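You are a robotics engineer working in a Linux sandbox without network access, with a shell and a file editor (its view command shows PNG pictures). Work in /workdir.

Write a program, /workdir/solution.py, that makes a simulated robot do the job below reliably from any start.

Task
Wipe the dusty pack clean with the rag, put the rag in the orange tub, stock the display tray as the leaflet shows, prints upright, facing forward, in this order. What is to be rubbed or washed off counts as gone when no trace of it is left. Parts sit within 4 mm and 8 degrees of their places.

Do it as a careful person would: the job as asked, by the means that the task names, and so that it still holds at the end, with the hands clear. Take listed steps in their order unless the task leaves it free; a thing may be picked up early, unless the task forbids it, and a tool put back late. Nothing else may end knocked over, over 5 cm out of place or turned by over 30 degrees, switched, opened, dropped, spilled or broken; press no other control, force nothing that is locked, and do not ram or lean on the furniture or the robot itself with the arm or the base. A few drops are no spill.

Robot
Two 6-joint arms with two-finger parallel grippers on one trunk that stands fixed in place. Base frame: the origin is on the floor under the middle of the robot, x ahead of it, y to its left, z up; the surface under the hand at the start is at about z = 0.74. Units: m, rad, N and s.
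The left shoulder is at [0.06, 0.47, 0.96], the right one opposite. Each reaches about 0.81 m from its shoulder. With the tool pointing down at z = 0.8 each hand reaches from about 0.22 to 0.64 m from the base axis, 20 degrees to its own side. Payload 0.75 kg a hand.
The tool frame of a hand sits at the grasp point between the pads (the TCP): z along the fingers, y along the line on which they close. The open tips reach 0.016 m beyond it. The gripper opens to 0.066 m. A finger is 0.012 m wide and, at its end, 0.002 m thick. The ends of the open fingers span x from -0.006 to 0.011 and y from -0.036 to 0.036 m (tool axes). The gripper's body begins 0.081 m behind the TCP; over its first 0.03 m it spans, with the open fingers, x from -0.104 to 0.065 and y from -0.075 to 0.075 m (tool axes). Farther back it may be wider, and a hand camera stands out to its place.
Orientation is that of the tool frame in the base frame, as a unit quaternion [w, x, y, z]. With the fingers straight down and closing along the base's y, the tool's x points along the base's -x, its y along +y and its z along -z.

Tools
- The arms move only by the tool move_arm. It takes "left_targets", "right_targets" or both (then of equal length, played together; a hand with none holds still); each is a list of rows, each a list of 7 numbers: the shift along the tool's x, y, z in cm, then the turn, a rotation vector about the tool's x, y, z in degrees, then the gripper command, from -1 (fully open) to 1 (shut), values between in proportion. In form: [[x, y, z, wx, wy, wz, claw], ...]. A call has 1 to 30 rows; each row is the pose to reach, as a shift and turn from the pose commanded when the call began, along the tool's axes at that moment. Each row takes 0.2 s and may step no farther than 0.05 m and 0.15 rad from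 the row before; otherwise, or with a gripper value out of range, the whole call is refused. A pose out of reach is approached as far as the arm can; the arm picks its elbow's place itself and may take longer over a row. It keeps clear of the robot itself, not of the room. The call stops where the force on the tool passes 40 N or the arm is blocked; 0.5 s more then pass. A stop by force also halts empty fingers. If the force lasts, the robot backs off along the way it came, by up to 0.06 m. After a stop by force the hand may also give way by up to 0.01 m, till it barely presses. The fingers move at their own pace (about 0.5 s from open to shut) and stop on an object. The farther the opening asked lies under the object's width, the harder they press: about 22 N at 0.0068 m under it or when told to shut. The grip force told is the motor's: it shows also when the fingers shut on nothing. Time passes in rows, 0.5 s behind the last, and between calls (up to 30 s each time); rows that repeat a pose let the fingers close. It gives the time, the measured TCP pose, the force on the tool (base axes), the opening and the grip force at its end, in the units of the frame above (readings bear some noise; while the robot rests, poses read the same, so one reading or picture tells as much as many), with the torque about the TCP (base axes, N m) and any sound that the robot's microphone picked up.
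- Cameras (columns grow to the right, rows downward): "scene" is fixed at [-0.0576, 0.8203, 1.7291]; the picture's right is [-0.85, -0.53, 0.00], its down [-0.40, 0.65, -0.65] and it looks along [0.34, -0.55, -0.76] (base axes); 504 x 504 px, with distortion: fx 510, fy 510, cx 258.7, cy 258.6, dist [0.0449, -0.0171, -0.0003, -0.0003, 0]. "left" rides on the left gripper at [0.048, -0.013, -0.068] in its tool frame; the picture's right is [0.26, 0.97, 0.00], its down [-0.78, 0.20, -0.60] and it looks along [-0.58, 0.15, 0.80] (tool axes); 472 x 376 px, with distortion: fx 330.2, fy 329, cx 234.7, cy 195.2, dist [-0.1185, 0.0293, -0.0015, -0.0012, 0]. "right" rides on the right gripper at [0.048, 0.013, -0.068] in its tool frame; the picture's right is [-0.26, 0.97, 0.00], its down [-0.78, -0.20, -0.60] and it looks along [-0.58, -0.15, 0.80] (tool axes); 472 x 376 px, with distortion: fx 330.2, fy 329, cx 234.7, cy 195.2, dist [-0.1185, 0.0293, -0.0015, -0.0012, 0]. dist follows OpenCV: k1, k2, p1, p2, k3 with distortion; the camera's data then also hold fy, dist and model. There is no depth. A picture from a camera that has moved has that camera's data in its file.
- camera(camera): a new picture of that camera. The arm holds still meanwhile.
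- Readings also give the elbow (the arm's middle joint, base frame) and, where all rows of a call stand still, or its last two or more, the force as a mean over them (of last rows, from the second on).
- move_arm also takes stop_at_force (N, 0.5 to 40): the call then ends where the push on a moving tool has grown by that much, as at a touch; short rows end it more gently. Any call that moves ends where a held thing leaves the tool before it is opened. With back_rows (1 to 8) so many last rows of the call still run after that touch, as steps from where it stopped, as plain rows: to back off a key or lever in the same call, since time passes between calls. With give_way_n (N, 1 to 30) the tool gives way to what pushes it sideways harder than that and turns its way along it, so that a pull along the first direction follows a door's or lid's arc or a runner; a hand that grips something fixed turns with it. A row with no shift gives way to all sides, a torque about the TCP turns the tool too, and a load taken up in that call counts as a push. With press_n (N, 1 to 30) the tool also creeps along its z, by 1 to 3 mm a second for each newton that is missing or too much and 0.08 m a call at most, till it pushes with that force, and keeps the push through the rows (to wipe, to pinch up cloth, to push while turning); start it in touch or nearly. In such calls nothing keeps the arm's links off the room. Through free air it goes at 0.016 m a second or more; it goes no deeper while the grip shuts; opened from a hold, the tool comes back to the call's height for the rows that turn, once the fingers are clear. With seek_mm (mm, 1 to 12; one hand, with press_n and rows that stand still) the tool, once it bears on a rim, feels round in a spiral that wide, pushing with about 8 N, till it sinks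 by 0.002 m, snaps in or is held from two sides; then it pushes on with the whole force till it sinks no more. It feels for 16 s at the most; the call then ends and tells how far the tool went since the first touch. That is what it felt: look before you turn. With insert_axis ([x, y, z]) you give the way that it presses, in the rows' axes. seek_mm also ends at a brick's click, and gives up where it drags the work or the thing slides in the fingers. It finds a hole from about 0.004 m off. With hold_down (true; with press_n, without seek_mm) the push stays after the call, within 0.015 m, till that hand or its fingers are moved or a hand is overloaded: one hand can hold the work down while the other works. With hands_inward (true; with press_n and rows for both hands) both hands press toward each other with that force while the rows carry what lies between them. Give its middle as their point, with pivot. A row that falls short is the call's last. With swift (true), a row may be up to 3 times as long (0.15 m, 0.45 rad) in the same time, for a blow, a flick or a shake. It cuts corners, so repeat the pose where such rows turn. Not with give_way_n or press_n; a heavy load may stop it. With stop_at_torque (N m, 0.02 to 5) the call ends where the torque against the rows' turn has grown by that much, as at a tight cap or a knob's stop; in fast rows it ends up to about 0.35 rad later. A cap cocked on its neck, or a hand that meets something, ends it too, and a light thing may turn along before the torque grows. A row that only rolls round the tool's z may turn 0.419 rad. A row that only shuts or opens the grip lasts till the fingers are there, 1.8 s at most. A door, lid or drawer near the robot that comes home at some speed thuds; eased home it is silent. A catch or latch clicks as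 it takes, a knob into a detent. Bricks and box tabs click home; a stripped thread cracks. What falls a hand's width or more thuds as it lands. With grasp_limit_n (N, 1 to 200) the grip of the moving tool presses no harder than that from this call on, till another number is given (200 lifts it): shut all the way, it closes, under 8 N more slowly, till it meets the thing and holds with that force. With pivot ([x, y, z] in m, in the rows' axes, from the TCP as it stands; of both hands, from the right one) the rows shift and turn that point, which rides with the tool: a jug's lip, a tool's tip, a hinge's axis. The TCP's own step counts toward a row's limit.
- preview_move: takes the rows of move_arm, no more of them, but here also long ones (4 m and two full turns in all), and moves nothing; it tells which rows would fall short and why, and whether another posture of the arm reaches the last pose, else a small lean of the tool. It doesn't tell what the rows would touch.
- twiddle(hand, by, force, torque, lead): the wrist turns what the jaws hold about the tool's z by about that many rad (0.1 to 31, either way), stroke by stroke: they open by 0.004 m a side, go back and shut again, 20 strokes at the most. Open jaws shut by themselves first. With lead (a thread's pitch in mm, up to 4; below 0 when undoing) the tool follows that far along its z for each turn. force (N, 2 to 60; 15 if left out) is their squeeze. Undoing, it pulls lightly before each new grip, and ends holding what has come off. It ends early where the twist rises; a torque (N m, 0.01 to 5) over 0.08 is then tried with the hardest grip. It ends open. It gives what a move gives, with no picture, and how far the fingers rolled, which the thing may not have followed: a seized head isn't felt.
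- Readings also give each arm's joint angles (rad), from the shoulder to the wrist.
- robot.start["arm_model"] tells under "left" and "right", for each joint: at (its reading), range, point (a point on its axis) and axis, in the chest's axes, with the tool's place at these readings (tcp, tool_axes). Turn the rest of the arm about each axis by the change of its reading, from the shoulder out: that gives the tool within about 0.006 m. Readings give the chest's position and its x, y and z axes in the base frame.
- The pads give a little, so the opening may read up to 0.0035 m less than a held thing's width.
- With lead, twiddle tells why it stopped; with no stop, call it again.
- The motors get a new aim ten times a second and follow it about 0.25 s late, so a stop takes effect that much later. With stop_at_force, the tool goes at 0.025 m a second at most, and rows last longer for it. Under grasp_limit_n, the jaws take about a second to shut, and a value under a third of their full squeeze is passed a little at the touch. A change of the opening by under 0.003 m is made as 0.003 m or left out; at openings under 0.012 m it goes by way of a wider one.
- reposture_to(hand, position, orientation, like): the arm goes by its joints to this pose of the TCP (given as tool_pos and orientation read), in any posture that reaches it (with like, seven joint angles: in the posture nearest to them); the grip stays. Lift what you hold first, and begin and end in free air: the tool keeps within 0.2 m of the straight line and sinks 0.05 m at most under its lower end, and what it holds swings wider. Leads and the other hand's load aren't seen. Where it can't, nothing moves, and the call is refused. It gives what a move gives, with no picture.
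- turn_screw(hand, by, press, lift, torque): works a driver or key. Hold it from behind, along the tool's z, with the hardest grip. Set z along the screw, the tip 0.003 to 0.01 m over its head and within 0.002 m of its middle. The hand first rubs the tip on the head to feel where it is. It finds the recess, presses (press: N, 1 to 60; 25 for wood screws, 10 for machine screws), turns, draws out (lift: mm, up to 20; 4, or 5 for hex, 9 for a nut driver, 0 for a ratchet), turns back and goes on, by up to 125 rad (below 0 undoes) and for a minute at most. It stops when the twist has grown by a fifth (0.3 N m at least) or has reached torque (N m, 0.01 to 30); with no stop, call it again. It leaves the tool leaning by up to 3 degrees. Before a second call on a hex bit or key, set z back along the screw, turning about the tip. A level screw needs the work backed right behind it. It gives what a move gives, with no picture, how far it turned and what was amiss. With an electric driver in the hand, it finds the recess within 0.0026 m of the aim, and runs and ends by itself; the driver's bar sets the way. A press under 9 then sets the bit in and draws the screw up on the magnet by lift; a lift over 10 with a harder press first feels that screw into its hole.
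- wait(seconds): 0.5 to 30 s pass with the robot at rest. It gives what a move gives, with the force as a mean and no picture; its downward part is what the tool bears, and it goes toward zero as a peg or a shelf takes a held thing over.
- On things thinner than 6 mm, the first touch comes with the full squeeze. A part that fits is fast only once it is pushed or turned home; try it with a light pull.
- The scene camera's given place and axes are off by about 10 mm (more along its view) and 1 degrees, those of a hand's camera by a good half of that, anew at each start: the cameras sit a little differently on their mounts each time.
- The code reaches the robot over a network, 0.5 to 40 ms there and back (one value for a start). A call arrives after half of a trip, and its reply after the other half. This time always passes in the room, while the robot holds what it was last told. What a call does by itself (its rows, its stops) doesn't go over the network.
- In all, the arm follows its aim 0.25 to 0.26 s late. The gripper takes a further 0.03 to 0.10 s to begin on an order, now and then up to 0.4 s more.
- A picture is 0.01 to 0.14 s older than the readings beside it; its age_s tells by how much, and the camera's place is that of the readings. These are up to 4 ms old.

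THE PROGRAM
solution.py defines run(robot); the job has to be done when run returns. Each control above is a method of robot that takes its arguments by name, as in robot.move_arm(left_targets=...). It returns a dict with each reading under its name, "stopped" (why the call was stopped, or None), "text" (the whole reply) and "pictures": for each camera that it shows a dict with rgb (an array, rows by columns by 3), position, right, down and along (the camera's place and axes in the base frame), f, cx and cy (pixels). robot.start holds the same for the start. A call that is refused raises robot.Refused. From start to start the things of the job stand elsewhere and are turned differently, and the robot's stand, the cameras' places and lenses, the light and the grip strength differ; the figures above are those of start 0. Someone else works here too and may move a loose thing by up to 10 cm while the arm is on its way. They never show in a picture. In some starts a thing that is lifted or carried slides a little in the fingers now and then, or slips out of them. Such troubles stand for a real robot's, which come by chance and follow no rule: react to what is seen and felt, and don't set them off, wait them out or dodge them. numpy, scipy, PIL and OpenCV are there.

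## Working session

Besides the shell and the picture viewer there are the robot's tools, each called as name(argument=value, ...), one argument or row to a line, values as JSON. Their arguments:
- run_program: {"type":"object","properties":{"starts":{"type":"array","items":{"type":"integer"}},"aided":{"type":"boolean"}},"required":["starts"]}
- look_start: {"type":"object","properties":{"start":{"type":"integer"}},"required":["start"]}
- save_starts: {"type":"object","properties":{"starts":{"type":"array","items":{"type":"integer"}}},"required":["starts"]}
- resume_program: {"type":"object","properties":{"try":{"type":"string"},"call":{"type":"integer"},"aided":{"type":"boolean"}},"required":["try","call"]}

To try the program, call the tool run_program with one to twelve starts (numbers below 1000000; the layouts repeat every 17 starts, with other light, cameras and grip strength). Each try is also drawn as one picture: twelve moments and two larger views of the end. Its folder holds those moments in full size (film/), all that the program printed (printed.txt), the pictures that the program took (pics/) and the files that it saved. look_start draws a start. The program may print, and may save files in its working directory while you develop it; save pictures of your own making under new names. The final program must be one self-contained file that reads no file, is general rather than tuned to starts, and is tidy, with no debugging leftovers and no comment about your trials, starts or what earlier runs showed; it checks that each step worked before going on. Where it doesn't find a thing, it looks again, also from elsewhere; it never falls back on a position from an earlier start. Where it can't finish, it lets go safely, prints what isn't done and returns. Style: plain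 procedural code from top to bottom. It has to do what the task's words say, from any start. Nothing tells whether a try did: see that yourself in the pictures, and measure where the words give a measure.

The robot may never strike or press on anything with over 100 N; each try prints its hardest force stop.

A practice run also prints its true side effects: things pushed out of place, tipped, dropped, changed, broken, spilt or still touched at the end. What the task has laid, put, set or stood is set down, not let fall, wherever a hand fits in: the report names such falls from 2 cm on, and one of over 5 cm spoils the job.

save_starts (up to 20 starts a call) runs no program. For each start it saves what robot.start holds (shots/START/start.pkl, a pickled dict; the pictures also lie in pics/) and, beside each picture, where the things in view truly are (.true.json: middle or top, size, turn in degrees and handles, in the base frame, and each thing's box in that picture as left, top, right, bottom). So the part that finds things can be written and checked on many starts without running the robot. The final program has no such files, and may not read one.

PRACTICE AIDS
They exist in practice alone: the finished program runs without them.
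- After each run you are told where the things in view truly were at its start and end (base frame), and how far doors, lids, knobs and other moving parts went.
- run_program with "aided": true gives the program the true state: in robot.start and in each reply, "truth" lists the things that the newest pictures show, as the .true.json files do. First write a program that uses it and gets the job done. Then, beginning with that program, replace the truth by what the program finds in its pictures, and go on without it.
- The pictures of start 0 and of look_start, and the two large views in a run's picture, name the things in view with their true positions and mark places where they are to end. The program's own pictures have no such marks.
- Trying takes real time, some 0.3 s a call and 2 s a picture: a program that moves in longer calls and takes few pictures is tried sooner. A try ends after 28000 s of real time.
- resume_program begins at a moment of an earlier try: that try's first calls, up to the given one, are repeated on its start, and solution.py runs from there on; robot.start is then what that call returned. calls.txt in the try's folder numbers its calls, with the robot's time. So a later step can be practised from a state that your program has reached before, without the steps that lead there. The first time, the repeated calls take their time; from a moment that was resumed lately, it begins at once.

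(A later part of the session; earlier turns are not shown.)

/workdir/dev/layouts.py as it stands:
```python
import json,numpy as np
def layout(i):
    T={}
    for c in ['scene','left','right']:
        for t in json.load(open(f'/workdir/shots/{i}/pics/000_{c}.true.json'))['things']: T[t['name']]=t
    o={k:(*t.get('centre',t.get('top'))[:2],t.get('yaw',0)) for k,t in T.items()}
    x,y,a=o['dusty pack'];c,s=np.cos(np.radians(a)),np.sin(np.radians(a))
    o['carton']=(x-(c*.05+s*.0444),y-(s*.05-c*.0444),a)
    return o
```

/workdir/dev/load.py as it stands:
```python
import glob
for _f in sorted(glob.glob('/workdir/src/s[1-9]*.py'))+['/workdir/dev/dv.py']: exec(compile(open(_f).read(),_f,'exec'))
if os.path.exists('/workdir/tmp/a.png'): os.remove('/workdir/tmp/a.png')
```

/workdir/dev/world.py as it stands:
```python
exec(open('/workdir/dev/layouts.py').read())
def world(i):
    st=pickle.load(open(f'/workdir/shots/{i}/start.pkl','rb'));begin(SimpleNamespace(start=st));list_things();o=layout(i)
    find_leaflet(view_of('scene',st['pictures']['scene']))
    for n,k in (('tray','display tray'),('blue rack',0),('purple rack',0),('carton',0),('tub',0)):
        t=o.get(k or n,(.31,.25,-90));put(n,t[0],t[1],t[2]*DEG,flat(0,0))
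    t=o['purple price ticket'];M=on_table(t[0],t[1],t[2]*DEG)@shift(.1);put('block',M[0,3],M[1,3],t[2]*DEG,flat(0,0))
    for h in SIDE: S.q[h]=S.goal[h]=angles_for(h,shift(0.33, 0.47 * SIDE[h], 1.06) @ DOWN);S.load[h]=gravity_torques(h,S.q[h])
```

```bash
cd /workdir && cat src/s7z_loose.py
```

```text
# ---------------------------------------------------------------- finding what has fallen

CELL = 0.004
CONVINCING = 5


def witness(view, name):
    """A view's camera, how far off the known things are in it, and how much each pixel speaks for the thing's colours.

    Colours that a known thing accounts for say little."""
    C, p = where(view.camera), view.picture
    uv = grid(np.arange(0, view.size[0], 3.0), np.arange(0, view.size[1], 3.0))
    lens = np.array([[p["f"], 0, p["cx"]], [0, p.get("fy", p["f"]), p["cy"]], [0, 0, 1]])
    rays = np.c_[cv2.undistortPoints(uv[:, None], lens, np.array(p.get("dist", np.zeros(5))))[:, 0], np.ones(len(uv))]
    depth, known = np.full(len(uv), 9.0), {colour: np.zeros(len(uv), np.float32) for colour, *_ in S.paint[name]}
    for other in family_of_all():
        into = inv(where(other)) @ C
        eye, local = into[:3, 3], rays @ into[:3, :3].T
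        reach = first_hits(S.things[other].form.hiding, eye, local)
        front = reach < depth
        depth[front] = reach[front]
        for colour, explained in known.items():
            alike = [points for its, side, points, _ in S.paint.get(other, ()) if its == colour and side * eye[1] > 0]
            explained[front] = (cdist(eye + reach[front, None] * local[front], np.vstack(alike)).min(1) < 0.013 if alike else
                                other == "leaflet" or (other, colour) == ("tray", "paper")
                                or ("rack" in other and colour != "pale"))

    def full(image):
        return cv2.resize(image.reshape(-(-view.size[1] // 3), -1), tuple(view.size), interpolation=cv2.INTER_NEAREST)

    evidence = {}
    for colour, explained in known.items():
        has = filled_in(view.colours[colour])
        evidence[colour] = has * (1 - 0.9 * cv2.dilate(full(explained), np.ones((9, 9)))) - 0.5 * (1 - has) * (1 - view.covered)
    return view, inv(C), full(depth), evidence


def rate(paint, R, t, witnesses, blur):
    """How well the views bear out the paint at each of these turns and places."""
    score = np.zeros(len(t))
    for view, into, depth, evidence in witnesses:
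        turned, moved = into[:3, :3] @ R, apply(into, t)
        facing = -(turned[:, :, 1] * unit(moved)).sum(1)
        for colour, side, points, weight in paint:
            shown = side * facing > 0
            X = np.float32(points @ turned[shown].transpose(0, 2, 1) + moved[shown, None])
            uv = pixels(view, X)
            u, v = np.clip(uv + 0.5, 0, view.size - 1).astype(int).transpose(2, 0, 1)
            seen = in_picture(view, uv) & (X[..., 2] < depth[v, u] + 0.008)
            tally = (cv2.GaussianBlur(evidence[colour], (0, 0), blur)[v, u] * seen).sum(1)
            score[shown] += weight * np.minimum(2 * abs(facing[shown]), (1 + abs(facing[shown])) / 2) * tally
    return score / len(witnesses)


def solid_cells(spot):
    """The first of the cells round a spot, and how deep each lies in the table or in a known thing."""
    steps = steps_to(0.24, CELL), steps_to(0.24, CELL), np.arange(-0.02, 0.16, CELL)
    X = np.stack(np.meshgrid(*steps, indexing="ij"), -1) + (*spot[:2], TABLE)
    deep = np.maximum(TABLE - X[..., 2], 0)
    for other in family_of_all():
        form, local = S.things[other].form, apply(inv(where(other)), X)
        near = ((local > form.skin.min(0)) & (local < form.skin.max(0))).all(-1)
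        for planes in form.solid:
            deep[near] = np.maximum(deep[near], -(local[near] @ planes[:, :3].T + planes[:, 3]).max(1))
    return X[0, 0, 0], deep


def seats_for(name):
    if name in CARDS:
        return [where("block") @ holder(name), socket(name)]
    lanes = (("carton", -0.05), ("carton", 0.05), ("purple rack", 0), ("blue rack", 0))
    return [where(rack) @ slot(k, x) for rack, x in lanes for k in range(4)]


def likeliest(name, witnesses, last, count=20000):
    """The score and the pose that fit the views best: many guesses, each bettered by ever smaller random steps.

    The guesses lie on the table, lean anyhow, stand as the thing last did, or sit askew in a slot."""
    form = S.things[name].form
    paint = [(colour, side, points - form.middle, weight) for colour, side, points, weight in S.paint[name]]
    body = np.vstack([points for _, side, points, _ in paint if side > 0])
    if name in CARDS:
        body = body[body[:, 2] + form.middle[2] > 0.021]
    corner, deep = solid_cells(last[:3, 3])

    def turns(number, degrees):
        return Rotation.from_rotvec(RANDOM.normal(size=(number, 3)) * degrees * DEG).as_matrix()

    def value(R, t, size):
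        cells = np.clip((body @ R.transpose(0, 2, 1) + t[:, None] - corner) / CELL + 0.5, 0, np.array(deep.shape) - 1)
        sunk = deep[tuple(cells.astype(int).T)].sum(0)
        return rate(paint, R, t, witnesses, 1 + 60 * form.radius * size) - 60 * (1.2 - size) * sunk

    seats = RANDOM.choice([seat for seat in seats_for(name) if norm((seat - last)[:2, 3]) < 0.15] + [last], count)
    sides = RANDOM.choice([rx(side * np.pi / 2)[:3, :3] for side in (-1, 1)], count)
    R = np.vstack([turns(count, (0, 0, 360)) @ turns(count, 8) @ sides, turns(count, 360),
                   last[:3, :3] @ turns(count, (15, 25, 15)),
                   seats[:, :3, :3] @ turns(count, (6, 0, 4)) @ turns(count, RANDOM.random((count, 1)) ** 2 * (0, 150, 0))])
    t = apply(last, form.middle) + RANDOM.normal(size=(4 * count, 3)) * np.repeat([0.08, 0.05, 0.02, 0], count)[:, None]
    t[:, 2] = TABLE + RANDOM.random(4 * count) * np.repeat([0.025, 0.13, 0.13, 0], count)
    inside = form.middle + RANDOM.normal(size=(count, 3)) * (0.02, 0.003, 0.015) * RANDOM.random((count, 1))
    t[-count:] = seats[:, :3, 3] + (seats[:, :3, :3] @ inside[..., None])[..., 0]
    best = np.argsort(-value(R, t, 1).reshape(4, -1))[:, :300] + np.arange(4)[:, None] * count
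    for size in np.geomspace(1, 0.05, 28):
        tries = 9000 // best.size
        R, t = (np.repeat(guesses[best.ravel()], tries, 0) for guesses in (R, t))
        step = size * RANDOM.random((len(t), 1)) * (np.arange(len(t)) % tries > 0)[:, None]
        R, t = R @ turns(len(t), 22 * step), t + RANDOM.normal(size=t.shape) * 0.018 * step
        score = value(R, t, size).reshape(-1, tries)
        best = (np.arange(len(score)) * tries + score.argmax(1))[np.argsort(-score.max(1))[:int(0.85 * len(score)) + 1]]
    return score.max(), pose(t[best[0]], R[best[0]]) @ pose(-form.middle)


def views_round(spot, normal, distance, used):
    """Pictures of a spot by the empty hands: square on to that normal, but each from a new direction."""
    options = [(hand, slant(np.arctan2(*(spot - SHOULDER[hand])[1::-1]) + turned * DEG, dip))
               for hand in SIDE if not held(hand) for turned in (0, -35, 35) for dip in (32, 50, 72)]

    def merit(option):
        hand, direction = option
        again = sum(ramp(direction @ earlier, 0.8, 1) for earlier in used)
        return abs(direction @ normal) - again - norm(spot - SHOULDER[hand])

    while options:
        options.sort(key=merit)
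        hand, direction = options.pop()
        if not held(OTHER[hand]):
            park(OTHER[hand])
        if aim_camera(hand, spot, distance, direction):
            used.append(direction)
            view = snap(hand)
            if "tray" not in study(view):
                count, share = agreement(view, ["tray"])
                if count > 100 and share < 0.4:
                    relock(view, "tray", 0.04, 12)
            yield view


def locate(name):
    """Find a pack or a card that has fallen, and measure how it lies from two sides."""
    last, middle, witnesses, used = where(name), S.things[name].form.middle, [], []
    spot = np.r_[apply(last, middle)[:2], TABLE + 0.06 * (name in PACKS)]
    for light in ("carton", "tray", "block"):
        loosen(light, flat(0.002, 1))
    for aside in ((0, 0), (0, 0), (-0.08, 0.12), (-0.08, -0.12), (0.1, 0)):
        S.floor = TABLE + 0.15
        try:
            views = views_round(spot + (*aside, 0), last[:3, 1] / 3, 0.3, used)
            witnesses += [witness(view, name) for _, view in zip(range(3), views)]
        finally:
            S.floor = TABLE
        score, M = likeliest(name, witnesses, shift(*aside) @ last) if witnesses else (0, last)
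        note("likeliest", name, f"{score:.1f}", show(M))
        if score > CONVINCING:
            if name in PACKS and np.trace(inv(last) @ M @ ry(np.pi)) > np.trace(inv(last) @ M):
                M = M @ UPSIDE_DOWN
            enter(name, None, M, np.zeros(6))
            for seat in seats_for(name):
                if name in CARDS and sits(name, seat, 0.005, 10):
                    return enter(name, None, seat, spread_of(0.001, 2))
            loosen_about(name, middle, 0.004, 4)
            fits = 0
            for _, view in zip(range(4), views_round(apply(M, middle), M[:3, 1], 0.24, [])):
                fits += refit(view, name, middle, 20)
                mark(name, False)
                witnesses.append(witness(view, name))
                mark(name, True)
                if fits == 2:
                    note("located", name, show(where(name)))
                    if name in PACKS and norm(turn_of(inv(last) @ where(name))) > 60 * DEG:
                        S.tumbled.add(name)
                    return
            mark(name, False)
    enter(name, None, last, np.zeros(6))
    mark(name, False)
    raise Trouble(f"the {name} is nowhere to be seen")


# ---------------------------------------------------------------- picking it up, and passing things between the hands

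UPSIDE_DOWN = shift(0.0051) @ ry(np.pi)
CLEAR_OF_FINS = shift(z=0.06)
CLEAR_OF_PACKS = shift(z=0.068) @ rx(20 * DEG) @ shift(z=0.062)
MEETING = shift(0.36, 0, 0.975) @ rz(-np.pi / 2)
PACK_FORCE, PACK_GAP = 7, 0.026


def pack_way(M):
    return [M, M @ CLEAR_OF_FINS, M @ CLEAR_OF_PACKS]


def upright(name):
    """The pose that a standing pack or card would have in the same plane, with its top up and its front to the robot."""
    M = where(name)
    normal = M[:3, 1] * np.sign(M[0, 1])
    up = unit((0, 0, 1) - normal * normal[2])
    return pose(apply(M, S.things[name].form.middle), np.c_[np.cross(normal, up), normal, up])


def way_out(name):
    """A fallen thing that stands goes up in its own plane; one that lies goes up and toward the table's middle."""
    M = where(name)
    if abs(M[2, 1]) > 0.7:
        inward = np.clip(0.36 - apply(M, S.things[name].form.middle)[0], -0.03, 0.05)
        return [M, shift(z=0.03) @ M, shift(inward, 0, 0.07) @ M, shift(inward, 0, 0.12) @ M]
    return [step @ inv(upright(name)) @ M for step in pack_way(upright(name))]


def holds_well(name, hand, G):
    width = thickness(name, G)
    return max(0.6 * width - 0.001, width - 0.007) < S.opening[hand] < min(1.25 * width + 0.001, width + 0.005)


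def force_for(name, G):
    return PACK_FORCE if name in PACKS else 200 if thickness(name, G) < 0.006 else 16


def pick_up(name):
    """Take a fallen pack or card by whichever hand and grasp has room, sooner by one that has not been tried."""
    way, back, options = way_out(name), shift(z=-0.05), []
    for hand in SIDE:
        park(hand)
        if name in PACKS:
            grasps = [(cost - 1.5, G) for cost, G in pack_grasps(hand)] + any_pinches(name)
        else:
            grasps = [(cost - 3, G) for cost, G in card_grasps(name) if hand == "right"] + any_pinches(name) + edge_grasps(name)
        options += [(cost + burden(hand, [way[0] @ G @ back] + [M @ G for M in way]), hand, G) for cost, G in grasps]
    options = [(cost + 2 * sum(abs(way[0] @ G - tool).max() < 0.05 for tool in S.tried), hand, G) for cost, hand, G in options]
    around = {hand: obstacles(hand, [name]) for hand in SIDE}
    options = sorted((option for option in options if option[0] < np.inf), key=lambda option: option[0])
    for least in (0.008, 0.004):
        for _, hand, G in options:
            opening = PACK_GAP if name in PACKS else min(thickness(name, G) + 0.022, 0.066)
            if room(hand, [way[0] @ G, way[0] @ G @ back], opening, around[hand]) > least:
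                return take(name, hand, G, opening)
    raise Trouble(f"no hand has room to take the {name}")


def watch_carton(name, hand):
    """Have a hand look at the carton from the front while the other takes that pack; gives it if it sees the carton."""
    for _, view in zip(range(3), face(hand, where("carton") @ pose(where(name, "carton")[:3, 3]), (0, 0.02, 0.067))):
        if confirm(view, "carton"):
            return hand
    return None


def take(name, hand, G, opening):
    """Grip a fallen thing and lift it; round a lying card the fingertips go down till they touch."""
    S.tried.append(where(name) @ G)
    travel(hand, where(name) @ G @ shift(z=-0.05), opening)
    by_edges, camera = abs(G[1, 1]) < 0.5, hand
    if S.things[name].parent == "carton":
        camera = watch_carton(name, OTHER[hand])
    else:
        confirm(snap(hand), name)
    entry = G @ shift(z=-0.014 if by_edges else -0.034)
    close_on(hand, name, G @ shift(z=0.0045 * by_edges), force_for(name, G), entry, camera)
    note("picked up", name, hand, show(G), thickness(name, G))
    if not holds_well(name, hand, G):
        raise Lost(name)
    way = way_out(name)
    seize(name, hand, G, 3)
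    glide(hand, [tool_for(name, hand, M) for M in way[1:]], 0.05)


def meetings(name, giver):
    """Stages between the hands with the thing's poses on them, the easiest first; a pack shows its front."""
    options, middle = [], S.things[name].form.middle
    for turned, tilted, rolled, flipped in grid((0, -30, 30, 55), (0, 30, 60), np.arange(-150, 181, 30), (0, 180)):
        stage = MEETING @ rz(SIDE[giver] * turned * DEG) @ rx(-tilted * DEG)
        M = stage @ ry(rolled * DEG) @ rz(flipped * DEG) @ pose(-middle)
        if not (flipped and name in PACKS):
            unusual = 3 * bool(turned or tilted or rolled) * (name in PACKS)
            options.append((unusual + (abs(turned) + tilted) / 90 + burden(giver, [tool_for(name, giver, M)]), stage, tilted, M))
    return [option[1:] for option in sorted(options, key=lambda option: option[0]) if option[0] < np.inf]


def taking_grasp(name, giver, M, grasps, opening):
    """The other hand's best grasp on the thing at M, with its cost; None if there is none."""
    taker, back = OTHER[giver], shift(z=-0.05)
    q = angles_for(giver, tool_for(name, giver, M), S.goal[giver])
    if q is None:
        return None
    around = obstacles(taker, [name], False)[0], arm_points(giver, q, S.opening[giver])
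    options = [(cost + burden(taker, [M @ G, M @ G @ back]), G) for cost, G in grasps]
    for cost, G in sorted(options, key=lambda option: option[0])[:30]:
        if cost < np.inf and room(taker, [M @ G, M @ G @ back], opening, around) > 0.01:
            return cost, G
    return None


def right_way_up(view, name):
    """A pack looks nearly the same upside down; keep the way up that fits its band."""
    memory, fits, hand = remember(), [], S.things[name].parent
    for D in (np.eye(4), UPSIDE_DOWN):
        enter(name, hand, where(name, hand) @ D, spread_of(0.002, 2))
        fits.append((lock_on(view, [name], 30) and agreement(view, [name])[1], remember()))
        restore(memory)
    note("way up", str([round(float(fit[0]), 2) for fit in fits]))
    if abs(fits[0][0] - fits[1][0]) > 0.06:
        restore(max(fits, key=lambda fit: fit[0])[1])
        S.tumbled.discard(name)


def hand_over(name, wanted):
    """Pass a thing to the other hand: the right one takes it by a wanted grasp, the left one leaves room for that."""
    giver, opening = S.things[name].parent, 0.04 if name in PACKS else 0.028
    taker = OTHER[giver]
    park(taker)
    if taker == "right":
        grasps = wanted + [(cost + 8, G) for cost, G in any_pinches(name)]
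    else:
        goal = apply(min(wanted, key=lambda option: option[0])[1], (0, 0, -0.01))
        grasps = [(cost + 150 * max(0.06 - norm(apply(G, (0, 0, -0.01)) - goal), 0), G) for cost, G in any_pinches(name)]

    def clear_of_giver():
        mine = apply(where(giver, name), hand_points(giver, S.opening[giver], False))
        return [(cost, G) for cost, G in grasps if cdist(apply(G, hand_points(taker, opening, False)), mine).min() > 0.007]

    free, plans = clear_of_giver(), []
    for k, (stage, tilted, M) in enumerate(meetings(name, giver)[:40]):
        found = taking_grasp(name, giver, M, free, opening)
        if found and room(giver, [tool_for(name, giver, M)], S.opening[giver], obstacles(giver)) > 0.02:
            plans.append((found[0] + k / 20, stage, tilted, M))
            if found[0] < min(cost for cost, _ in free) + 1.5:
                break
    if not plans:
        raise Trouble("the hands have no way to meet")
    _, stage, tilted, M = min(plans, key=lambda plan: plan[0])
    travel(giver, tool_for(name, giver, M))
    unsettle(name, giver, 0.001, (5, 2, 3))
    view = inspect(name, giver, face(taker, stage, (0, 0, 0), 12 - 0.7 * tilted))
    if name in S.tumbled:
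        right_way_up(view, name)
    note("shown", name, show(inv(MEETING) @ where(name)))
    found = taking_grasp(name, giver, where(name), clear_of_giver(), opening)
    if not found:
        raise Trouble("the hands have no way to meet")
    G = found[1]
    travel(taker, where(name) @ G @ shift(z=-0.05), opening)
    glide(taker, [where(name) @ G], 0.04)
    settle(taker, where(name) @ G, TIP, 0.001, 3)
    pinch(taker, force_for(name, G))
    note("taken over", show(G))
    if not holds_well(name, taker, G):
        raise Trouble(f"the {name} is not in the {taker} hand's fingers")
    seize(name, taker, G, 3)
    set_grip(giver, max(S.wide[giver], opening))
    glide(giver, [where(giver) @ shift(z=-0.06)])
    park(giver)


def fetch(name, grasps, way):
    """Get a pack or a card into the right hand, held about as by one of these grasps, so that it can go that way."""
    if S.things[name].parent not in SIDE:
        pick_up(name)
    around = obstacles("right", PACKS if name in PACKS else [name], False)
    wanted = [(cost + burden("right", [M @ G for M in way]), G) for cost, G in grasps]
    wanted = [(cost, G) for cost, G in wanted if cost < np.inf and room("right", [M @ G for M in way], 0.026, around) > 0.008]
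    if not wanted:
        raise Trouble(f"the place for the {name} is out of reach")
    for _ in range(5):
        if S.things[name].parent == "right" and name not in S.tumbled:
            G = where("right", name)
            if burden("right", [M @ G for M in way]) < np.inf and any(
                    norm(apply(G, TIP) - apply(H, TIP)) < 0.022 and norm(turn_of(inv(G) @ H)) < 0.5 for _, H in grasps):
                return
        hand_over(name, wanted)
    raise Trouble(f"the {name} does not come to lie right in the hand")
```

```bash
cd /workdir && cat src/s4_motion.py; cat dev/dry.py; cat tmp/bias.py
```

```text
# ---------------------------------------------------------------- room for the arms

def skin(x0, x1, y0, y1, z0, z1, gap=14):
    """Points on a box given in mm."""
    axes = [np.linspace(a, b, int(np.ceil((b - a) / gap)) + 1) for a, b in ((x0, x1), (y0, y1), (z0, z1))]
    grid = np.stack(np.meshgrid(*axes), -1).reshape(-1, 3)
    return grid[((grid == (x0, y0, z0)) | (grid == (x1, y1, z1))).any(1)] / 1000


BODY = {hand: np.vstack([skin(-20, 20, -75, 75, -112, -81), skin(-106, -50, -23, 23, -150, -108),
                         skin(30, 64, -13 * side - 12, -13 * side + 12, -88, -64),
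                         skin(-32, 32, -28, 28, -215, -81, 20)]) for hand, side in SIDE.items()}
FINGER = np.array([(x, y, z) for z in (16, 8, 0, -10, -22, -36, -50, -66, -80) for t in [min(16 - z, 80) / 46]
                   for x in (-1.5 - 16 * t, 3.5 - 3 * t, 8.6 + 9.3 * t) for y in (4.3 * t, 1.6 + 20 * t)]) / 1000


def true_tool(hand, q):
    M = chain(hand, q + joint_errors(hand, gravity_torques(hand, q)))[0]
    return where(hand + " base") @ M @ nudge(S.x[S.things[hand].at])


def angles_for(hand, M, near=None):
    """Motor angles that truly bring the tool to M, or None."""
    q = solve(hand, inv(where(hand + " base")) @ M @ inv(nudge(S.x[S.things[hand].at])), near)
    if q is not None:
        q = q - joint_errors(hand, gravity_torques(hand, q))
        if (q > LOWEST + 0.04).all() and (q < HIGHEST - 0.02).all() and 0.42 < q[2] < 2.85 and q[4] > 0.12:
            return q
    return None


def nearest_angles(hand, M, near=None):
    """As angles_for, but a pose just beyond the reach is drawn in toward the shoulder."""
    inward = unit(SHOULDER[hand] - apply(M, (0, 0, -HAND)))
    for short in (0, 0.001, 0.002, 0.004, 0.007, 0.011):
        q = angles_for(hand, pose(short * inward) @ M, near)
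        if q is not None:
            return q
    return None


def hand_points(hand, opening, load=True):
    """Points, in the tool's frame, on the hand and on what it holds."""
    points = [BODY[hand]] + [(FINGER + (0, opening / 2, 0)) * (1, side, 1) for side in (-1, 1)]
    for name in family(hand) if load else []:
        if name not in fingers(hand):
            points.append(apply(where(name, hand), S.things[name].form.skin))
    return np.vstack(points)


def obstacles(hand, skip=(), arms=True):
    """What stands in this hand's way: the things it does not hold, and the other arm."""
    things = [(inv(where(name)), S.things[name].form) for name in family_of_all()
              if name not in (*skip, *fingers(OTHER[hand])) and not rides_with(name, hand)]
    return things, arm_points(OTHER[hand], S.q[OTHER[hand]], S.opening[OTHER[hand]]) if arms else None


def arm_points(hand, q, opening):
    """Points on a hand, and points along the middle of its arm's links."""
    joints = chain(hand, q)[1]
    return (apply(true_tool(hand, q), hand_points(hand, opening, False)),
            np.vstack([np.linspace(joints[0], joints[2], 9), np.linspace(joints[2], joints[4], 11)]))


def clearance(hand, q, points, around, close=0.0):
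    """The least distance of the hand and forearm from the table and the obstacles.

    The ends of the fingers may come closer than the rest by that much."""
    things, other = around
    joints = chain(hand, q)[1]
    X = np.vstack([apply(true_tool(hand, q), points), np.linspace(joints[2], joints[4], 11)])
    thick = np.r_[-close * (points[:, 2] > -0.04), np.full(11, 0.04)]
    least = min((X[:, 2] - thick).min() - S.floor, cdist(X[:-11], np.linspace(joints[0], joints[2], 7)).min() - 0.05)
    for into, form in things:
        local = apply(into, X)
        near = norm(local - form.middle, axis=1) - thick < form.radius + min(least, 0.04)
        if near.any():
            gaps = (form.solid[..., :3] @ local[near].T + form.solid[..., 3:]).max(1).min(0)
            least = min(least, (gaps - thick[near]).min())
    if other:
        least = min(least, (cdist(X, other[1]).min(1) - thick).min() - 0.04)
        if norm(X.mean(0) - other[0].mean(0)) < 0.5:
            least = min(least, (cdist(X, other[0]).min(1) - thick).min() - 0.003)
    return least


# ---------------------------------------------------------------- moving

SAG = np.array([0, 2.7, 3, 14, 11, 0]) / 1000
FRICTION = np.array([5, 3, 2.5, 2.3, 1.8, 5]) / 1000
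LOADED_FRICTION = np.array([0, 1.2, 1.3, 0, 0, 0]) / 1000


def aim_for(hand, q):
    """The angles to command so that the soft joints come to rest at q."""
    load = gravity_torques(hand, q)
    return q - SAG * load + S.heading[hand] * (FRICTION + LOADED_FRICTION * abs(load)) + S.trim[hand]


def take_control(hand):
    """Command the pose the hand is in, so that the command is known."""
    S.goal[hand], S.heading[hand], S.trim[hand] = S.q[hand].copy(), np.zeros(6), np.zeros(6)
    aim = aim_for(hand, S.q[hand])
    S.aim[hand] = chain(hand, aim)[0]
    try:
        note_reply(S.robot.reposture_to(hand=hand, position=S.aim[hand][:3, 3].tolist(),
                                        orientation=to_quaternion(S.aim[hand]), like=np.insert(aim, 2, 0).tolist()))
        S.adrift.discard(hand)
    except S.robot.Refused:
        S.adrift.add(hand)


def send(hand, aims, grips=None, **options):
    """Play tool poses as rows, cut to the size and number that a call takes."""
    rows, last = [], S.aim[hand]
    for aim, opening in zip(aims, grips or [S.grip[hand]] * len(aims)):
        d = nudge_of(inv(last) @ aim)
        count = int(max(norm(d[:3]) / 0.048, norm(d[3:]) / 0.14)) + 1
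        rows += [(last @ nudge(d * (k + 1) / count), opening) for k in range(count)]
        last = aim
    while rows:
        targets = []
        while rows and len(targets) < 30:
            d = nudge_of(inv(S.aim[hand]) @ rows[0][0])
            if norm(d[3:]) > 2.8:
                break
            last, S.grip[hand] = rows.pop(0)
            targets.append([*(d[:3] * 100).tolist(), *(d[3:] / DEG).tolist(), 1 - S.grip[hand] / 0.033])
        reply = S.robot.move_arm(**{hand + "_targets": targets}, **options)
        S.aim[hand] = last
        note_reply(reply)
        if reply["stopped"] or "out of reach" in reply["text"]:
            take_control(hand)
            if "left the tool" in reply["text"]:
                raise Dropped(hand)
            raise Trouble(f"the {hand} arm stopped: {reply['stopped'] or 'out of reach'}")
    if hand in S.adrift:
        take_control(hand)


def follow(hand, path, opening=None):
    """Run through motor angles, one set a row."""
    aims = []
    for q in path:
        step = q - S.goal[hand]
        S.heading[hand] = np.clip(S.heading[hand] + step / 0.0015, -1, 1)
        S.trim[hand] *= np.exp(-abs(step).sum() / 0.3)
        S.goal[hand] = q
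        aims.append(chain(hand, aim_for(hand, q))[0])
    send(hand, aims, None if opening is None else [opening] * len(aims))


def set_grip(hand, opening):
    send(hand, [S.aim[hand]] * 2, [opening] * 2)


def pinch(hand, force):
    """Shut the fingers with at most that force; gives the opening they stop at."""
    S.wide[hand] = S.grip[hand]
    send(hand, [S.aim[hand]] * 2, [0] * 2, grasp_limit_n=force)
    return S.opening[hand]


def line(hand, goal, speed, start=None):
    """Motor angles along a straight line of the tool, or None where it leaves the reach."""
    q = S.goal[hand] if start is None else start
    A = true_tool(hand, q)
    d = nudge_of(inv(A) @ goal)
    count = int(max(norm(d[:3]), 0.25 * norm(d[3:])) / (0.2 * speed)) + 1
    path = [q]
    for k in range(count):
        q = nearest_angles(hand, A @ nudge(d * (k + 1) / count), path[-1])
        if q is None or abs(q - path[-1]).max() > 0.5:
            return None
        path.append(q)
    return path[1:]


def glide(hand, goals, speed=0.06, opening=None):
    """Move the tool in straight lines through true poses."""
    path = [S.goal[hand]]
    for goal in goals:
        part = line(hand, goal, speed, path[-1])
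        if part is None:
            raise Trouble(f"the {hand} arm cannot reach that far")
        path += part
    follow(hand, path[1:], opening)


def settle(hand, goal, point=(0, 0, 0), within=0.0012, tries=4):
    """Correct the joints until a point that rides with the tool is where the goal puts it."""
    for k in range(tries + 1):
        miss = norm(apply(where(hand), point) - apply(goal, point))
        q = angles_for(hand, goal, S.goal[hand])
        if miss < within or k == tries or q is None:
            return miss
        error = q - S.q[hand]
        reverse = (error * S.heading[hand] < 0) & (abs(error) > 0.002)
        S.heading[hand] = np.where(reverse, np.sign(error), S.heading[hand])
        S.trim[hand] += np.clip(np.where(reverse, 0.3, 0.7) * (S.goal[hand] - S.q[hand]), -0.015, 0.015)
        S.goal[hand] = q
        send(hand, [chain(hand, aim_for(hand, q))[0]])


def swing(corners):
    """Motor angles along straight lines in joint space, gentle at the ends of each."""
    path = []
    for a, b in zip(corners, corners[1:]):
        count = int(max(abs(b - a)[:3].max() / 0.055, abs(b - a)[3:].sum() / 0.12)) + 1
        path += [a + (b - a) * (k + 1) / count for k in range(count)]
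    return path


def route(hand, q, opening=None, margin=0.02, detours=0):
    """A clear way to these motor angles: straight, over the things, or by one of so many random detours."""
    start = S.goal[hand]
    points = hand_points(hand, max(S.opening[hand], opening or 0))
    around = obstacles(hand)
    ends = [clearance(hand, end, points, around) - 0.002 for end in (start, q)]
    up, fold = np.array([0, -1, 0, 0, 1, 0]), np.array([0, -1, 0.8, 0, 0.2, 0])
    rises = [up * 0, up * 0.1, up * 0.2, fold * 0.3, up * 0.35, fold * 0.3 + up * 0.2, up * 0.5, fold * 0.6 + up * 0.3]
    swerves = RANDOM.normal(size=(detours, 2, 6)) * np.linspace(0.1, 0.5, detours)[:, None, None] + fold * 0.15
    for rise in rises + list(swerves):
        lifted = np.clip(np.array([start, q]) + rise, LOWEST + (0.1, 0.1, 0.45, 0.1, 2, 0.1), HIGHEST - 0.1)
        path = swing([start, *lifted, q] if rise.any() else [start, q])
        for step in path:
            need = min(margin, ends[0] + 0.04 * abs(step - start).max(), ends[1] + 0.04 * abs(step - q).max())
            if clearance(hand, step, points, around) < need:
                break
        else:
            return path
    return None


def travel(hand, M, opening=None):
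    q = nearest_angles(hand, M)
    for margin, detours in ((0.02, 0), (0.012, 0), (0.015, 150), (0.005, 150)) if q is not None else ():
        path = route(hand, q, opening, margin, detours)
        if path:
            return follow(hand, path, opening)
    raise Trouble(f"no clear way for the {hand} arm")


def resting(hand):
    return shift(0.33, 0.47 * SIDE[hand], 1.06) @ DOWN


def park(hand):
    if abs(where(hand) - resting(hand)).max() > 0.05:
        travel(hand, resting(hand))


def withdraw(hand):
    """Open an empty hand and take it out from among the things."""
    if S.grip[hand] == 0:
        set_grip(hand, S.wide[hand])
    if clearance(hand, S.goal[hand], hand_points(hand, S.opening[hand]), obstacles(hand)) < 0.02:
        follow(hand, line(hand, where(hand) @ shift(z=-0.05), 0.06) or line(hand, shift(z=0.04) @ where(hand), 0.06) or [])
    park(hand)


def slant(azimuth, dip):
    """The direction with that bearing, that many degrees below the level."""
    return np.array([np.cos(azimuth) * np.cos(dip * DEG), np.sin(azimuth) * np.cos(dip * DEG), -np.sin(dip * DEG)])


def strain(q):
    """How awkward a posture is."""
    return (4 * max(0.9 - q[2], 0) + 2 * max(0.5 - q[4], 0) + 2 * max(q[4] - 1.9, 0)
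            + max(abs(q[3]) - 1.0, 0) + 2 * max(abs(q[5]) - 2.4, 0))


def aim_camera(hand, target, distance, direction, opening=0.066):
    """Bring the hand's camera to see the target along that direction, clear of the fingers."""
    C = where(hand + " camera", hand)
    sight = C[:3, :3] @ unit(np.array([0, -0.2 if opening > 0.05 else -0.33, 1]))
    axis = np.cross(sight, direction)
    level = turn(unit(axis) * np.arctan2(norm(axis), sight @ direction))
    choices = []
    for roll in np.arange(0, 360, 15) * DEG:
        R = turn(direction * roll) @ level
        q = angles_for(hand, pose(target - distance * direction - R @ C[:3, 3], R))
        if q is not None:
            choices.append((strain(q) + 0.25 * abs(q - S.goal[hand]).sum() + 2 * R[2, 2], tuple(q)))
    points, around = hand_points(hand, opening), obstacles(hand)
    for _, q in sorted(choices)[:8]:
        if clearance(hand, np.array(q), points, around) > 0.025:
            path = route(hand, np.array(q), opening)
            if path:
                follow(hand, path + path[-1:], opening if opening > 0.05 else None)
                return True
    return False

# offline dry run of the planner: python dev/dry.py "layouts" [v]
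exec(open('/workdir/dev/load.py').read());exec(open('/workdir/dev/world.py').read())
VERB=len(sys.argv)>2
ROWS=[0];WORST=[];VIEWS={};MSG=[]
def note(tag,*a):
    if VERB or tag in('slide','rack turned') and not NOISE: MSG.append(' '.join(map(str,(tag,*a))))
def rests(name,parent,seat,spread,cams):
    enter(name,parent,inv(where(parent))@seat,spread);n=sum(agreement(snap(c),[name])[0] for c in cams)
    if n<30: MSG.append(f'few samples {name} {n}')
    return True
def print(*a):
    if 'wiping' not in a[0] and 'is done' not in a[0]: MSG.append('!! '+' '.join(map(str,a)))
def take_control(hand):
    S.goal[hand],S.heading[hand],S.trim[hand]=S.q[hand].copy(),np.zeros(6),np.zeros(6);S.aim[hand]=chain(hand,S.q[hand])[0]
def send(hand,aims,grips=None,**o):
    ROWS[0]+=len(aims)+2.5;S.q[hand]=S.goal[hand].copy();S.load[hand]=gravity_torques(hand,S.q[hand]);S.aim[hand]=aims[-1]
    if grips:
        S.grip[hand]=grips[-1];S.opening[hand]=grips[-1] if grips[-1]>0 else ({20:.05,7:.018,24:.009,16:TH[0]}.get(o.get('grasp_limit_n'),.003) if o else S.opening[hand])
        for side in(-1,1): S.things[f"{hand} finger {side}"].pose=shift(y=side*S.opening[hand]/2)
_follow=follow
def follow(hand,path,opening=None):
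    pts=hand_points(hand,S.opening[hand],False);pts=pts[pts[:,2]<-.03];ar=obstacles(hand)
    c=min(clearance(hand,q,pts,ar) for q in path[::2]+path[-1:])
    f=sys._getframe(1);names=[]
    while f and len(names)<3: names.append(f.f_code.co_name);f=f.f_back
    if c<0:
        who=[(n,round(1000*min(clearance(hand,q,pts,([(inv(where(n)),S.things[n].form)],None)) for q in path[::2]+path[-1:]))) for n in family_of_all() if not rides_with(n,hand)]
        names.append(str([w for w in who if w[1]<0]))
    WORST.append((round(c*1000),hand[0],'<'.join(names[1:])));_follow(hand,path,opening)
def snap(camera):
    if camera not in VIEWS: VIEWS[camera]=view_of(camera,S.robot.start['pictures'][camera])
    VIEWS[camera].covered[:]=0;return VIEWS[camera]
def agreement(view,names): return sum(len(outline(view,n)[0]) for n in names),1.0
def lock_on(view,mem,least,spans=None):
    name=mem[0] if mem else None
    n=agreement(view,mem)[0];return n if n>=least else 0
def refit(view,name,pivot,least=30): return lock_on(view,[name],least)
def study(view,skip=()): return [1]
def acquire(view,name,reach=0): mark(name,True);return 1
def relock(*a): return 0
TH=[0];_force=force_for
def force_for(n,G): TH[0]=thickness(n,G);return _force(n,G)
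def list_things2(): pass
_list=list_things
def calibrate(): pass
def survey():
    S.home={n:where(n) for n in STANDING};S.floor=TABLE
    for h in SIDE: take_control(h)
def begin2(robot): pass
def sort_packs():
    look('left','carton');S.paint.update(dict.fromkeys(PACKS,[]));S.packs={'purple':['pack 4','pack 1','pack 2','pack 7'],'blue':['pack 5','pack 6','pack 3','pack 0']}
def see_dust(): return 0.1
def find_rag(hint=None): return np.array([*RAG,TABLE+.012]),0.3
def green_patch(view,height=0): return np.tile([*RAG,TABLE],(100,1)),True
def rag_in_tub(): look("left","tub",0,85);return True
_begin=begin
_sits=sits
def sits(n,*a): return _sits(n,*a) if S.things[n].parent=='carton' else S.things[n].parent is not None
_travel=travel
def travel(hand,M,opening=None):
    try: _travel(hand,M,opening)
    except Trouble:
        q=angles_for(hand,M)
        if q is None: MSG.append(f'   travel: goal out of reach {show(M)}')
        else:
            pts=hand_points(hand,S.opening[hand]);ar=obstacles(hand)
            MSG.append(f'   travel {S.goal[hand]} -> {q} '+str([round(clearance(hand,x,pts,ar)*1000) for x in [S.goal[hand]]+swing([S.goal[hand],q])]))
        raise
_attempt=attempt
def attempt(step,*a):
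    if DROP and step in(stock_pack,plug_card):
        n=S.packs[a[0]][a[1]] if step is stock_pack else a[0]
        for _ in range(3000):
            mid=S.things[n].form.middle;c=apply(where(n),mid)
            if n in CARDS: M=shift(*(c[:2]+RNG.normal(size=2)*.06),TABLE+.0015)@rz(RNG.uniform(0,7))@rx(RNG.choice([-1,1])*np.pi/2)@pose(-mid)
            else: M=where(n)@shift(RNG.normal()*.01,0,RNG.uniform(0,.05))@rz(np.pi*(RNG.random()<.2))@ry(RNG.choice([.3,2])*RNG.normal())
            if gap_round(n,M,obstacles('left',[n],False)[0])>(.002 if n in CARDS else -.002): enter(n,None,M,np.zeros(6));MSG.append(f'drop {n} {show(inv(MEETING)@M)}');break
    try:
        step(*a)
        if DROP and step in(stock_pack,plug_card): MSG[-1]+=f' ok {HO}';HO.clear()
        return True
    except Trouble as t: 
        MSG.append(f'!! {step.__name__} {a} {t} {HO if DROP else S.goal}');HO.clear()
        if not DROP: raise
        enter(n,None,shift(2),np.zeros(6));mark(n,False);[withdraw(h) for h in SIDE];return True
DROP=os.environ.get('DROP');RNG=np.random.default_rng(1);HO=[];_ho=hand_over
def hand_over(n,w):
    _ho(n,w);HO.append(S.things[n].parent[0])
    if not DROP and norm(nudge_of(inv(MEETING)@where(n)))>.3: MSG.append(f'unusual meeting {n} {show(inv(MEETING)@where(n))}')
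NOISE=os.environ.get('NOISE');NR=[np.random.default_rng(0)]
def jig(mm,deg): return nudge(NR[0].normal(size=6)*spread_of(np.array(mm)/1000,deg))
if NOISE:
    ERRS=pickle.load(open('/workdir/dev/errs.pkl','rb'));_rests,_seize,_check,_away=rests,seize,check,put_rag_away
    def rests(name,parent,seat,spread,cams): return _rests(name,parent,seat@(jig((.8,.8,0),(0,0,.4)) if 'rack' in name else jig((1,.5,.3),(.8,.6,.7))),spread,cams)
    def seize(name,hand,G,deg):
        _seize(name,hand,G,deg);p=pinch_point(name,hand);k=.4 if 'rack' in name or name in CARDS else 1
        enter(name,hand,where(name,hand)@pose(p)@jig((1.2*k,.3,1.2*k),np.array((2,2.5,1.5))*k)@pose(-p),np.zeros(6))
    def check(name,*a,**k):
        if sys._getframe(1).f_code.co_name=='slide': M=where(name)@jig((2,2,0),(0,0,1.8));put(name,*M[:2,3],yaw_of(M),flat(0,0))
        _check(name,*a,**k)
    def put_rag_away():
        d=NR[0].uniform(.2,1);M=where('carton')@shift(.012*d*NR[0].uniform(0,1.2),.026*d)@rz(8*DEG*d)
        if gap_round('carton',M,obstacles('left',family('carton'),False)[0])>0: put('carton',*M[:2,3],yaw_of(M),flat(0,0))
        _away()
for i in eval(sys.argv[1]):
    t0=time.time();begin=_begin;VIEWS.clear();WORST.clear();MSG.clear();ROWS[0]=0
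    list_things=_list;world(i%17);list_things=list_things2;begin=begin2;o=layout(i%17);RAG=o.get('rag',(.28,.11))[:2];S.reply={'right_force':0,'left_force':0}
    if NOISE:
        NR[0]=np.random.default_rng(i)
        for k,v in ERRS[NR[0].integers(len(ERRS))].items(): S.x[S.things[k].at]=v
        for n in STANDING: M=where(n)@jig((3,3,0),(0,0,.5));put(n,*M[:2,3],yaw_of(M),flat(0,0))
        for n in PACKS: enter(n,'carton',where(n,'carton')@jig((1,.5,.3),(.8,.4,.5)),np.zeros(6))
    if 17<=i<1000:
        rng=np.random.default_rng(i)
        for _ in range(200):
            n=rng.choice(['blue rack','purple rack'] if NOISE else ['tray','carton','tub','blue rack','purple rack','block']);a=rng.uniform(0,7);M=shift(*(rng.uniform(.04,.1)*np.array([np.cos(a),np.sin(a)])))@where(n)@rz(rng.uniform(-.2,.2))
            if gap_round(n,M,obstacles('left',family(n),False)[0])>.01: put(n,*M[:2,3],yaw_of(M),flat(0,0));MSG.append(f'moved {n} {M[:2,3]}');break
    try: run(S.robot)
    except Exception as e:
        import traceback;MSG.append('CRASH '+repr(e)+str([(f.name,f.lineno) for f in traceback.extract_tb(e.__traceback__)][1:]))
    sys.stdout.write(f'== {i} sim {ROWS[0]*.2:.0f}s cpu {time.time()-t0:.0f} worst {sorted(set(WORST))[:3]}\n'+''.join('   '+m[:230]+'\n' for m in MSG));sys.stdout.flush()
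exec(open('/workdir/dev/load.py').read())
P=lambda t:pose(t.get('centre',t.get('top')))@rz(t['yaw']*DEG)
for d in sorted(glob.glob('/workdir/runs/'+sys.argv[1]+'*')):
    L=loadrun(d.split('/')[-1]);ser={'purple rack':[],'blue rack':[]};est={}
    for i,e in enumerate(L):
        T={t['name']:t for t in e['reply'].get('truth',[])}
        if 'display tray' not in T: continue
        I=inv(P(T['display tray']))
        for n in ser:
            if n in T and e['mem'][2][n]['parent']=='tray':
                ser[n].append((i,((I@P(T[n]))[:2,3]-(LANES[n.split()[0]],0))*1000))
    S.x,S.P=L[-1]['mem'][0],L[-1]['mem'][1]
    for k,f in L[-1]['mem'][2].items(): vars(S.things[k]).update({**f,'form':S.things[k].form})
    print(d[-4:],' | '.join(' '.join(f"{i}:{v[0]:+.1f},{v[1]:+.1f}" for i,v in [s[min(2,len(s)-1)],s[len(s)//3],s[-1]])+' est '+str(((where(n,'tray')[:2,3]-(LANES[n.split()[0]],0))*1000).round(1)) for n,s in ser.items() if s))
```

```bash
cd /workdir && export OMP_NUM_THREADS=1 NOISE=1; (timeout 500 python dev/dry.py "[109,113]" > tmp/n0.txt 2>&1 &) ; timeout 500 python dev/dry.py "[118,151]" > tmp/n1.txt 2>&1; sleep 5; cat tmp/n0.txt tmp/n1.txt | cut -c1-250; cat dev/world.py; python tmp/bias.py 038
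```

```text
== 109 sim 86s cpu 14 worst [(17, 'l', 'wipe<attempt'), (37, 'l', 'put_rag_away<put_rag_away'), (47, 'l', 'take_rag<wipe')]
   moved purple rack [ 0.7  -0.54]
   !! set_rack ('purple',) there is no spot to turn the purple rack {'left': array([-0.01, -0.3 ,  1.88,  0.04,  1.55,  0.04]), 'right': array([-0.23,  0.69,  0.93,  0.3 ,  1.42,  0.22])}
   CRASH Trouble('there is no spot to turn the purple rack')[('run', 113), ('attempt', 79), ('set_rack', 78), ('turn_rack', 68)]
== 113 sim 170s cpu 28 worst [(14, 'r', 'close_on<pick_rack'), (15, 'l', 'wipe<attempt'), (16, 'l', 'wipe<attempt')]
   moved blue rack [ 0.74 -0.21]
   !! set_rack ('blue',) there is no spot to turn the blue rack {'left': array([ 0.02, -0.31,  1.89, -0.04,  1.55,  0.  ]), 'right': array([0.2 , 0.76, 0.96, 0.63, 1.03, 0.99])}
   CRASH Trouble('there is no spot to turn the blue rack')[('run', 113), ('attempt', 79), ('set_rack', 78), ('turn_rack', 68)]
== 118 sim 147s cpu 39 worst [(10, 'l', 'wipe<attempt'), (11, 'r', 'close_on<pick_rack'), (14, 'l', 'wipe<attempt')]
   moved blue rack [ 0.65 -0.19]
   !! set_rack ('blue',) there is no spot to turn the blue rack {'left': array([ 0.01, -0.3 ,  1.88,  0.02,  1.54, -0.01]), 'right': array([ 0.57,  0.72,  0.89, -0.33,  1.39, -0.8 ])}
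   CRASH Trouble('there is no spot to turn the blue rack')[('run', 113), ('attempt', 79), ('set_rack', 78), ('turn_rack', 68)]
== 151 sim 107s cpu 4 worst [(18, 'l', 'wipe<attempt'), (24, 'r', 'slide<bring_within_reach'), (25, 'r', 'close_on<slide')]
   moved purple rack [ 0.75 -0.47]
   !! set_rack ('purple',) there is no spot to turn the purple rack {'left': array([ 0.01, -0.3 ,  1.88,  0.  ,  1.55, -0.01]), 'right': array([-0.19,  0.72,  0.95,  0.52,  1.25,  0.65])}
   CRASH Trouble('there is no spot to turn the purple rack')[('run', 113), ('attempt', 79), ('set_rack', 78), ('turn_rack', 68)]
exec(open('/workdir/dev/layouts.py').read())
def world(i):
    st=pickle.load(open(f'/workdir/shots/{i}/start.pkl','rb'));begin(SimpleNamespace(start=st));list_things();o=layout(i)
    find_leaflet(view_of('scene',st['pictures']['scene']))
    for n,k in (('tray','display tray'),('blue rack',0),('purple rack',0),('carton',0),('tub',0)):
        t=o.get(k or n,(.31,.25,-90));put(n,t[0],t[1],t[2]*DEG,flat(0,0))
    t=o['purple price ticket'];M=on_table(t[0],t[1],t[2]*DEG)@shift(.1);put('block',M[0,3],M[1,3],t[2]*DEG,flat(0,0))
    for h in SIDE: S.q[h]=S.goal[h]=angles_for(h,shift(0.33, 0.47 * SIDE[h], 1.06) @ DOWN);S.load[h]=gravity_torques(h,S.q[h])
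7015 68:-0.7,-1.5 109:-1.0,+0.7 196:-1.1,+2.1 est [-0.7 -1. ] | 79:-0.6,-1.9 117:-0.6,-1.9 196:-1.0,+1.8 est [-1.  -0.5]
7022 60:-1.2,-1.3 91:-1.0,+1.7 156:-1.0,+1.7 est [-1.3 -0. ] | 71:-0.8,+0.4 98:-0.8,+0.4 156:+0.2,+1.4 est [-0.9  0.5]
7023 49:-0.5,-0.3 80:-0.7,+1.7 145:-0.7,+1.7 est [-1.4  0.2] | 60:+0.6,-0.7 87:+0.6,-0.7 145:+0.5,+0.3 est [-0.7 -0.1]
7026 54:-1.1,-1.1 91:-0.9,+1.1 168:-0.1,+1.5 est [-1.5  0.3] | 65:-0.7,+0.4 98:-0.7,+0.4 168:+0.2,+0.4 est [-1.   0.7]
7027 51:-0.0,+0.1 82:-1.0,+1.1 147:-1.0,+1.1 est [-1.1  0.5] | 62:-1.0,-1.1 89:-1.0,-1.1 147:-1.0,+1.9 est [-1.1  0.3]
7028 51:-1.0,+1.0 84:-1.0,+2.0 154:-1.0,+2.1 est [-0.9  1.5] | 62:+0.0,-1.0 91:+0.0,-1.0 154:-1.0,+0.9 est [-0.5 -0.3]
7031 50:+0.5,+1.6 81:+0.5,+1.6 147:+0.4,+2.6 est [0.3 2. ] | 61:+0.3,-0.5 88:+0.3,-0.5 147:+0.1,+1.5 est [ 0.1 -0.2]
7032 62:-0.1,-1.7 95:+0.1,+1.5 166:+0.1,+1.5 est [-0.1  0.3] | 73:-0.1,-1.5 103:-0.1,-1.5 166:-0.6,+0.5 est [-1.1 -0.6]
7033 54:-2.0,+0.1 84:-1.1,+2.1 148:-1.1,+3.1 est [-1.5  1.4] | 65:-1.0,-0.2 91:-1.0,-0.2 148:-1.0,+0.9 est [-1.5 -0.5]
7035 51:+0.1,-2.6 83:-0.2,+0.4 150:-0.2,+1.4 est [-0.7 -0.2] | 62:+0.1,+0.6 90:+0.1,+0.6 150:+0.0,+1.6 est [-0.8  0.8]
7036 55:-0.8,-0.2 89:-0.5,+2.0 160:-0.5,+2.0 est [-1.1  1.6] | 66:-1.1,-0.4 96:-1.1,-0.4 160:-0.8,+1.8 est [-1.1  0.7]
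7037 55:-1.2,+1.5 90:-0.7,+2.8 164:-1.1,+2.1 est [-1.1  1.8] | 66:-1.0,-1.4 97:-1.0,-1.4 164:+0.0,+0.8 est [-0.6 -0.9]
```

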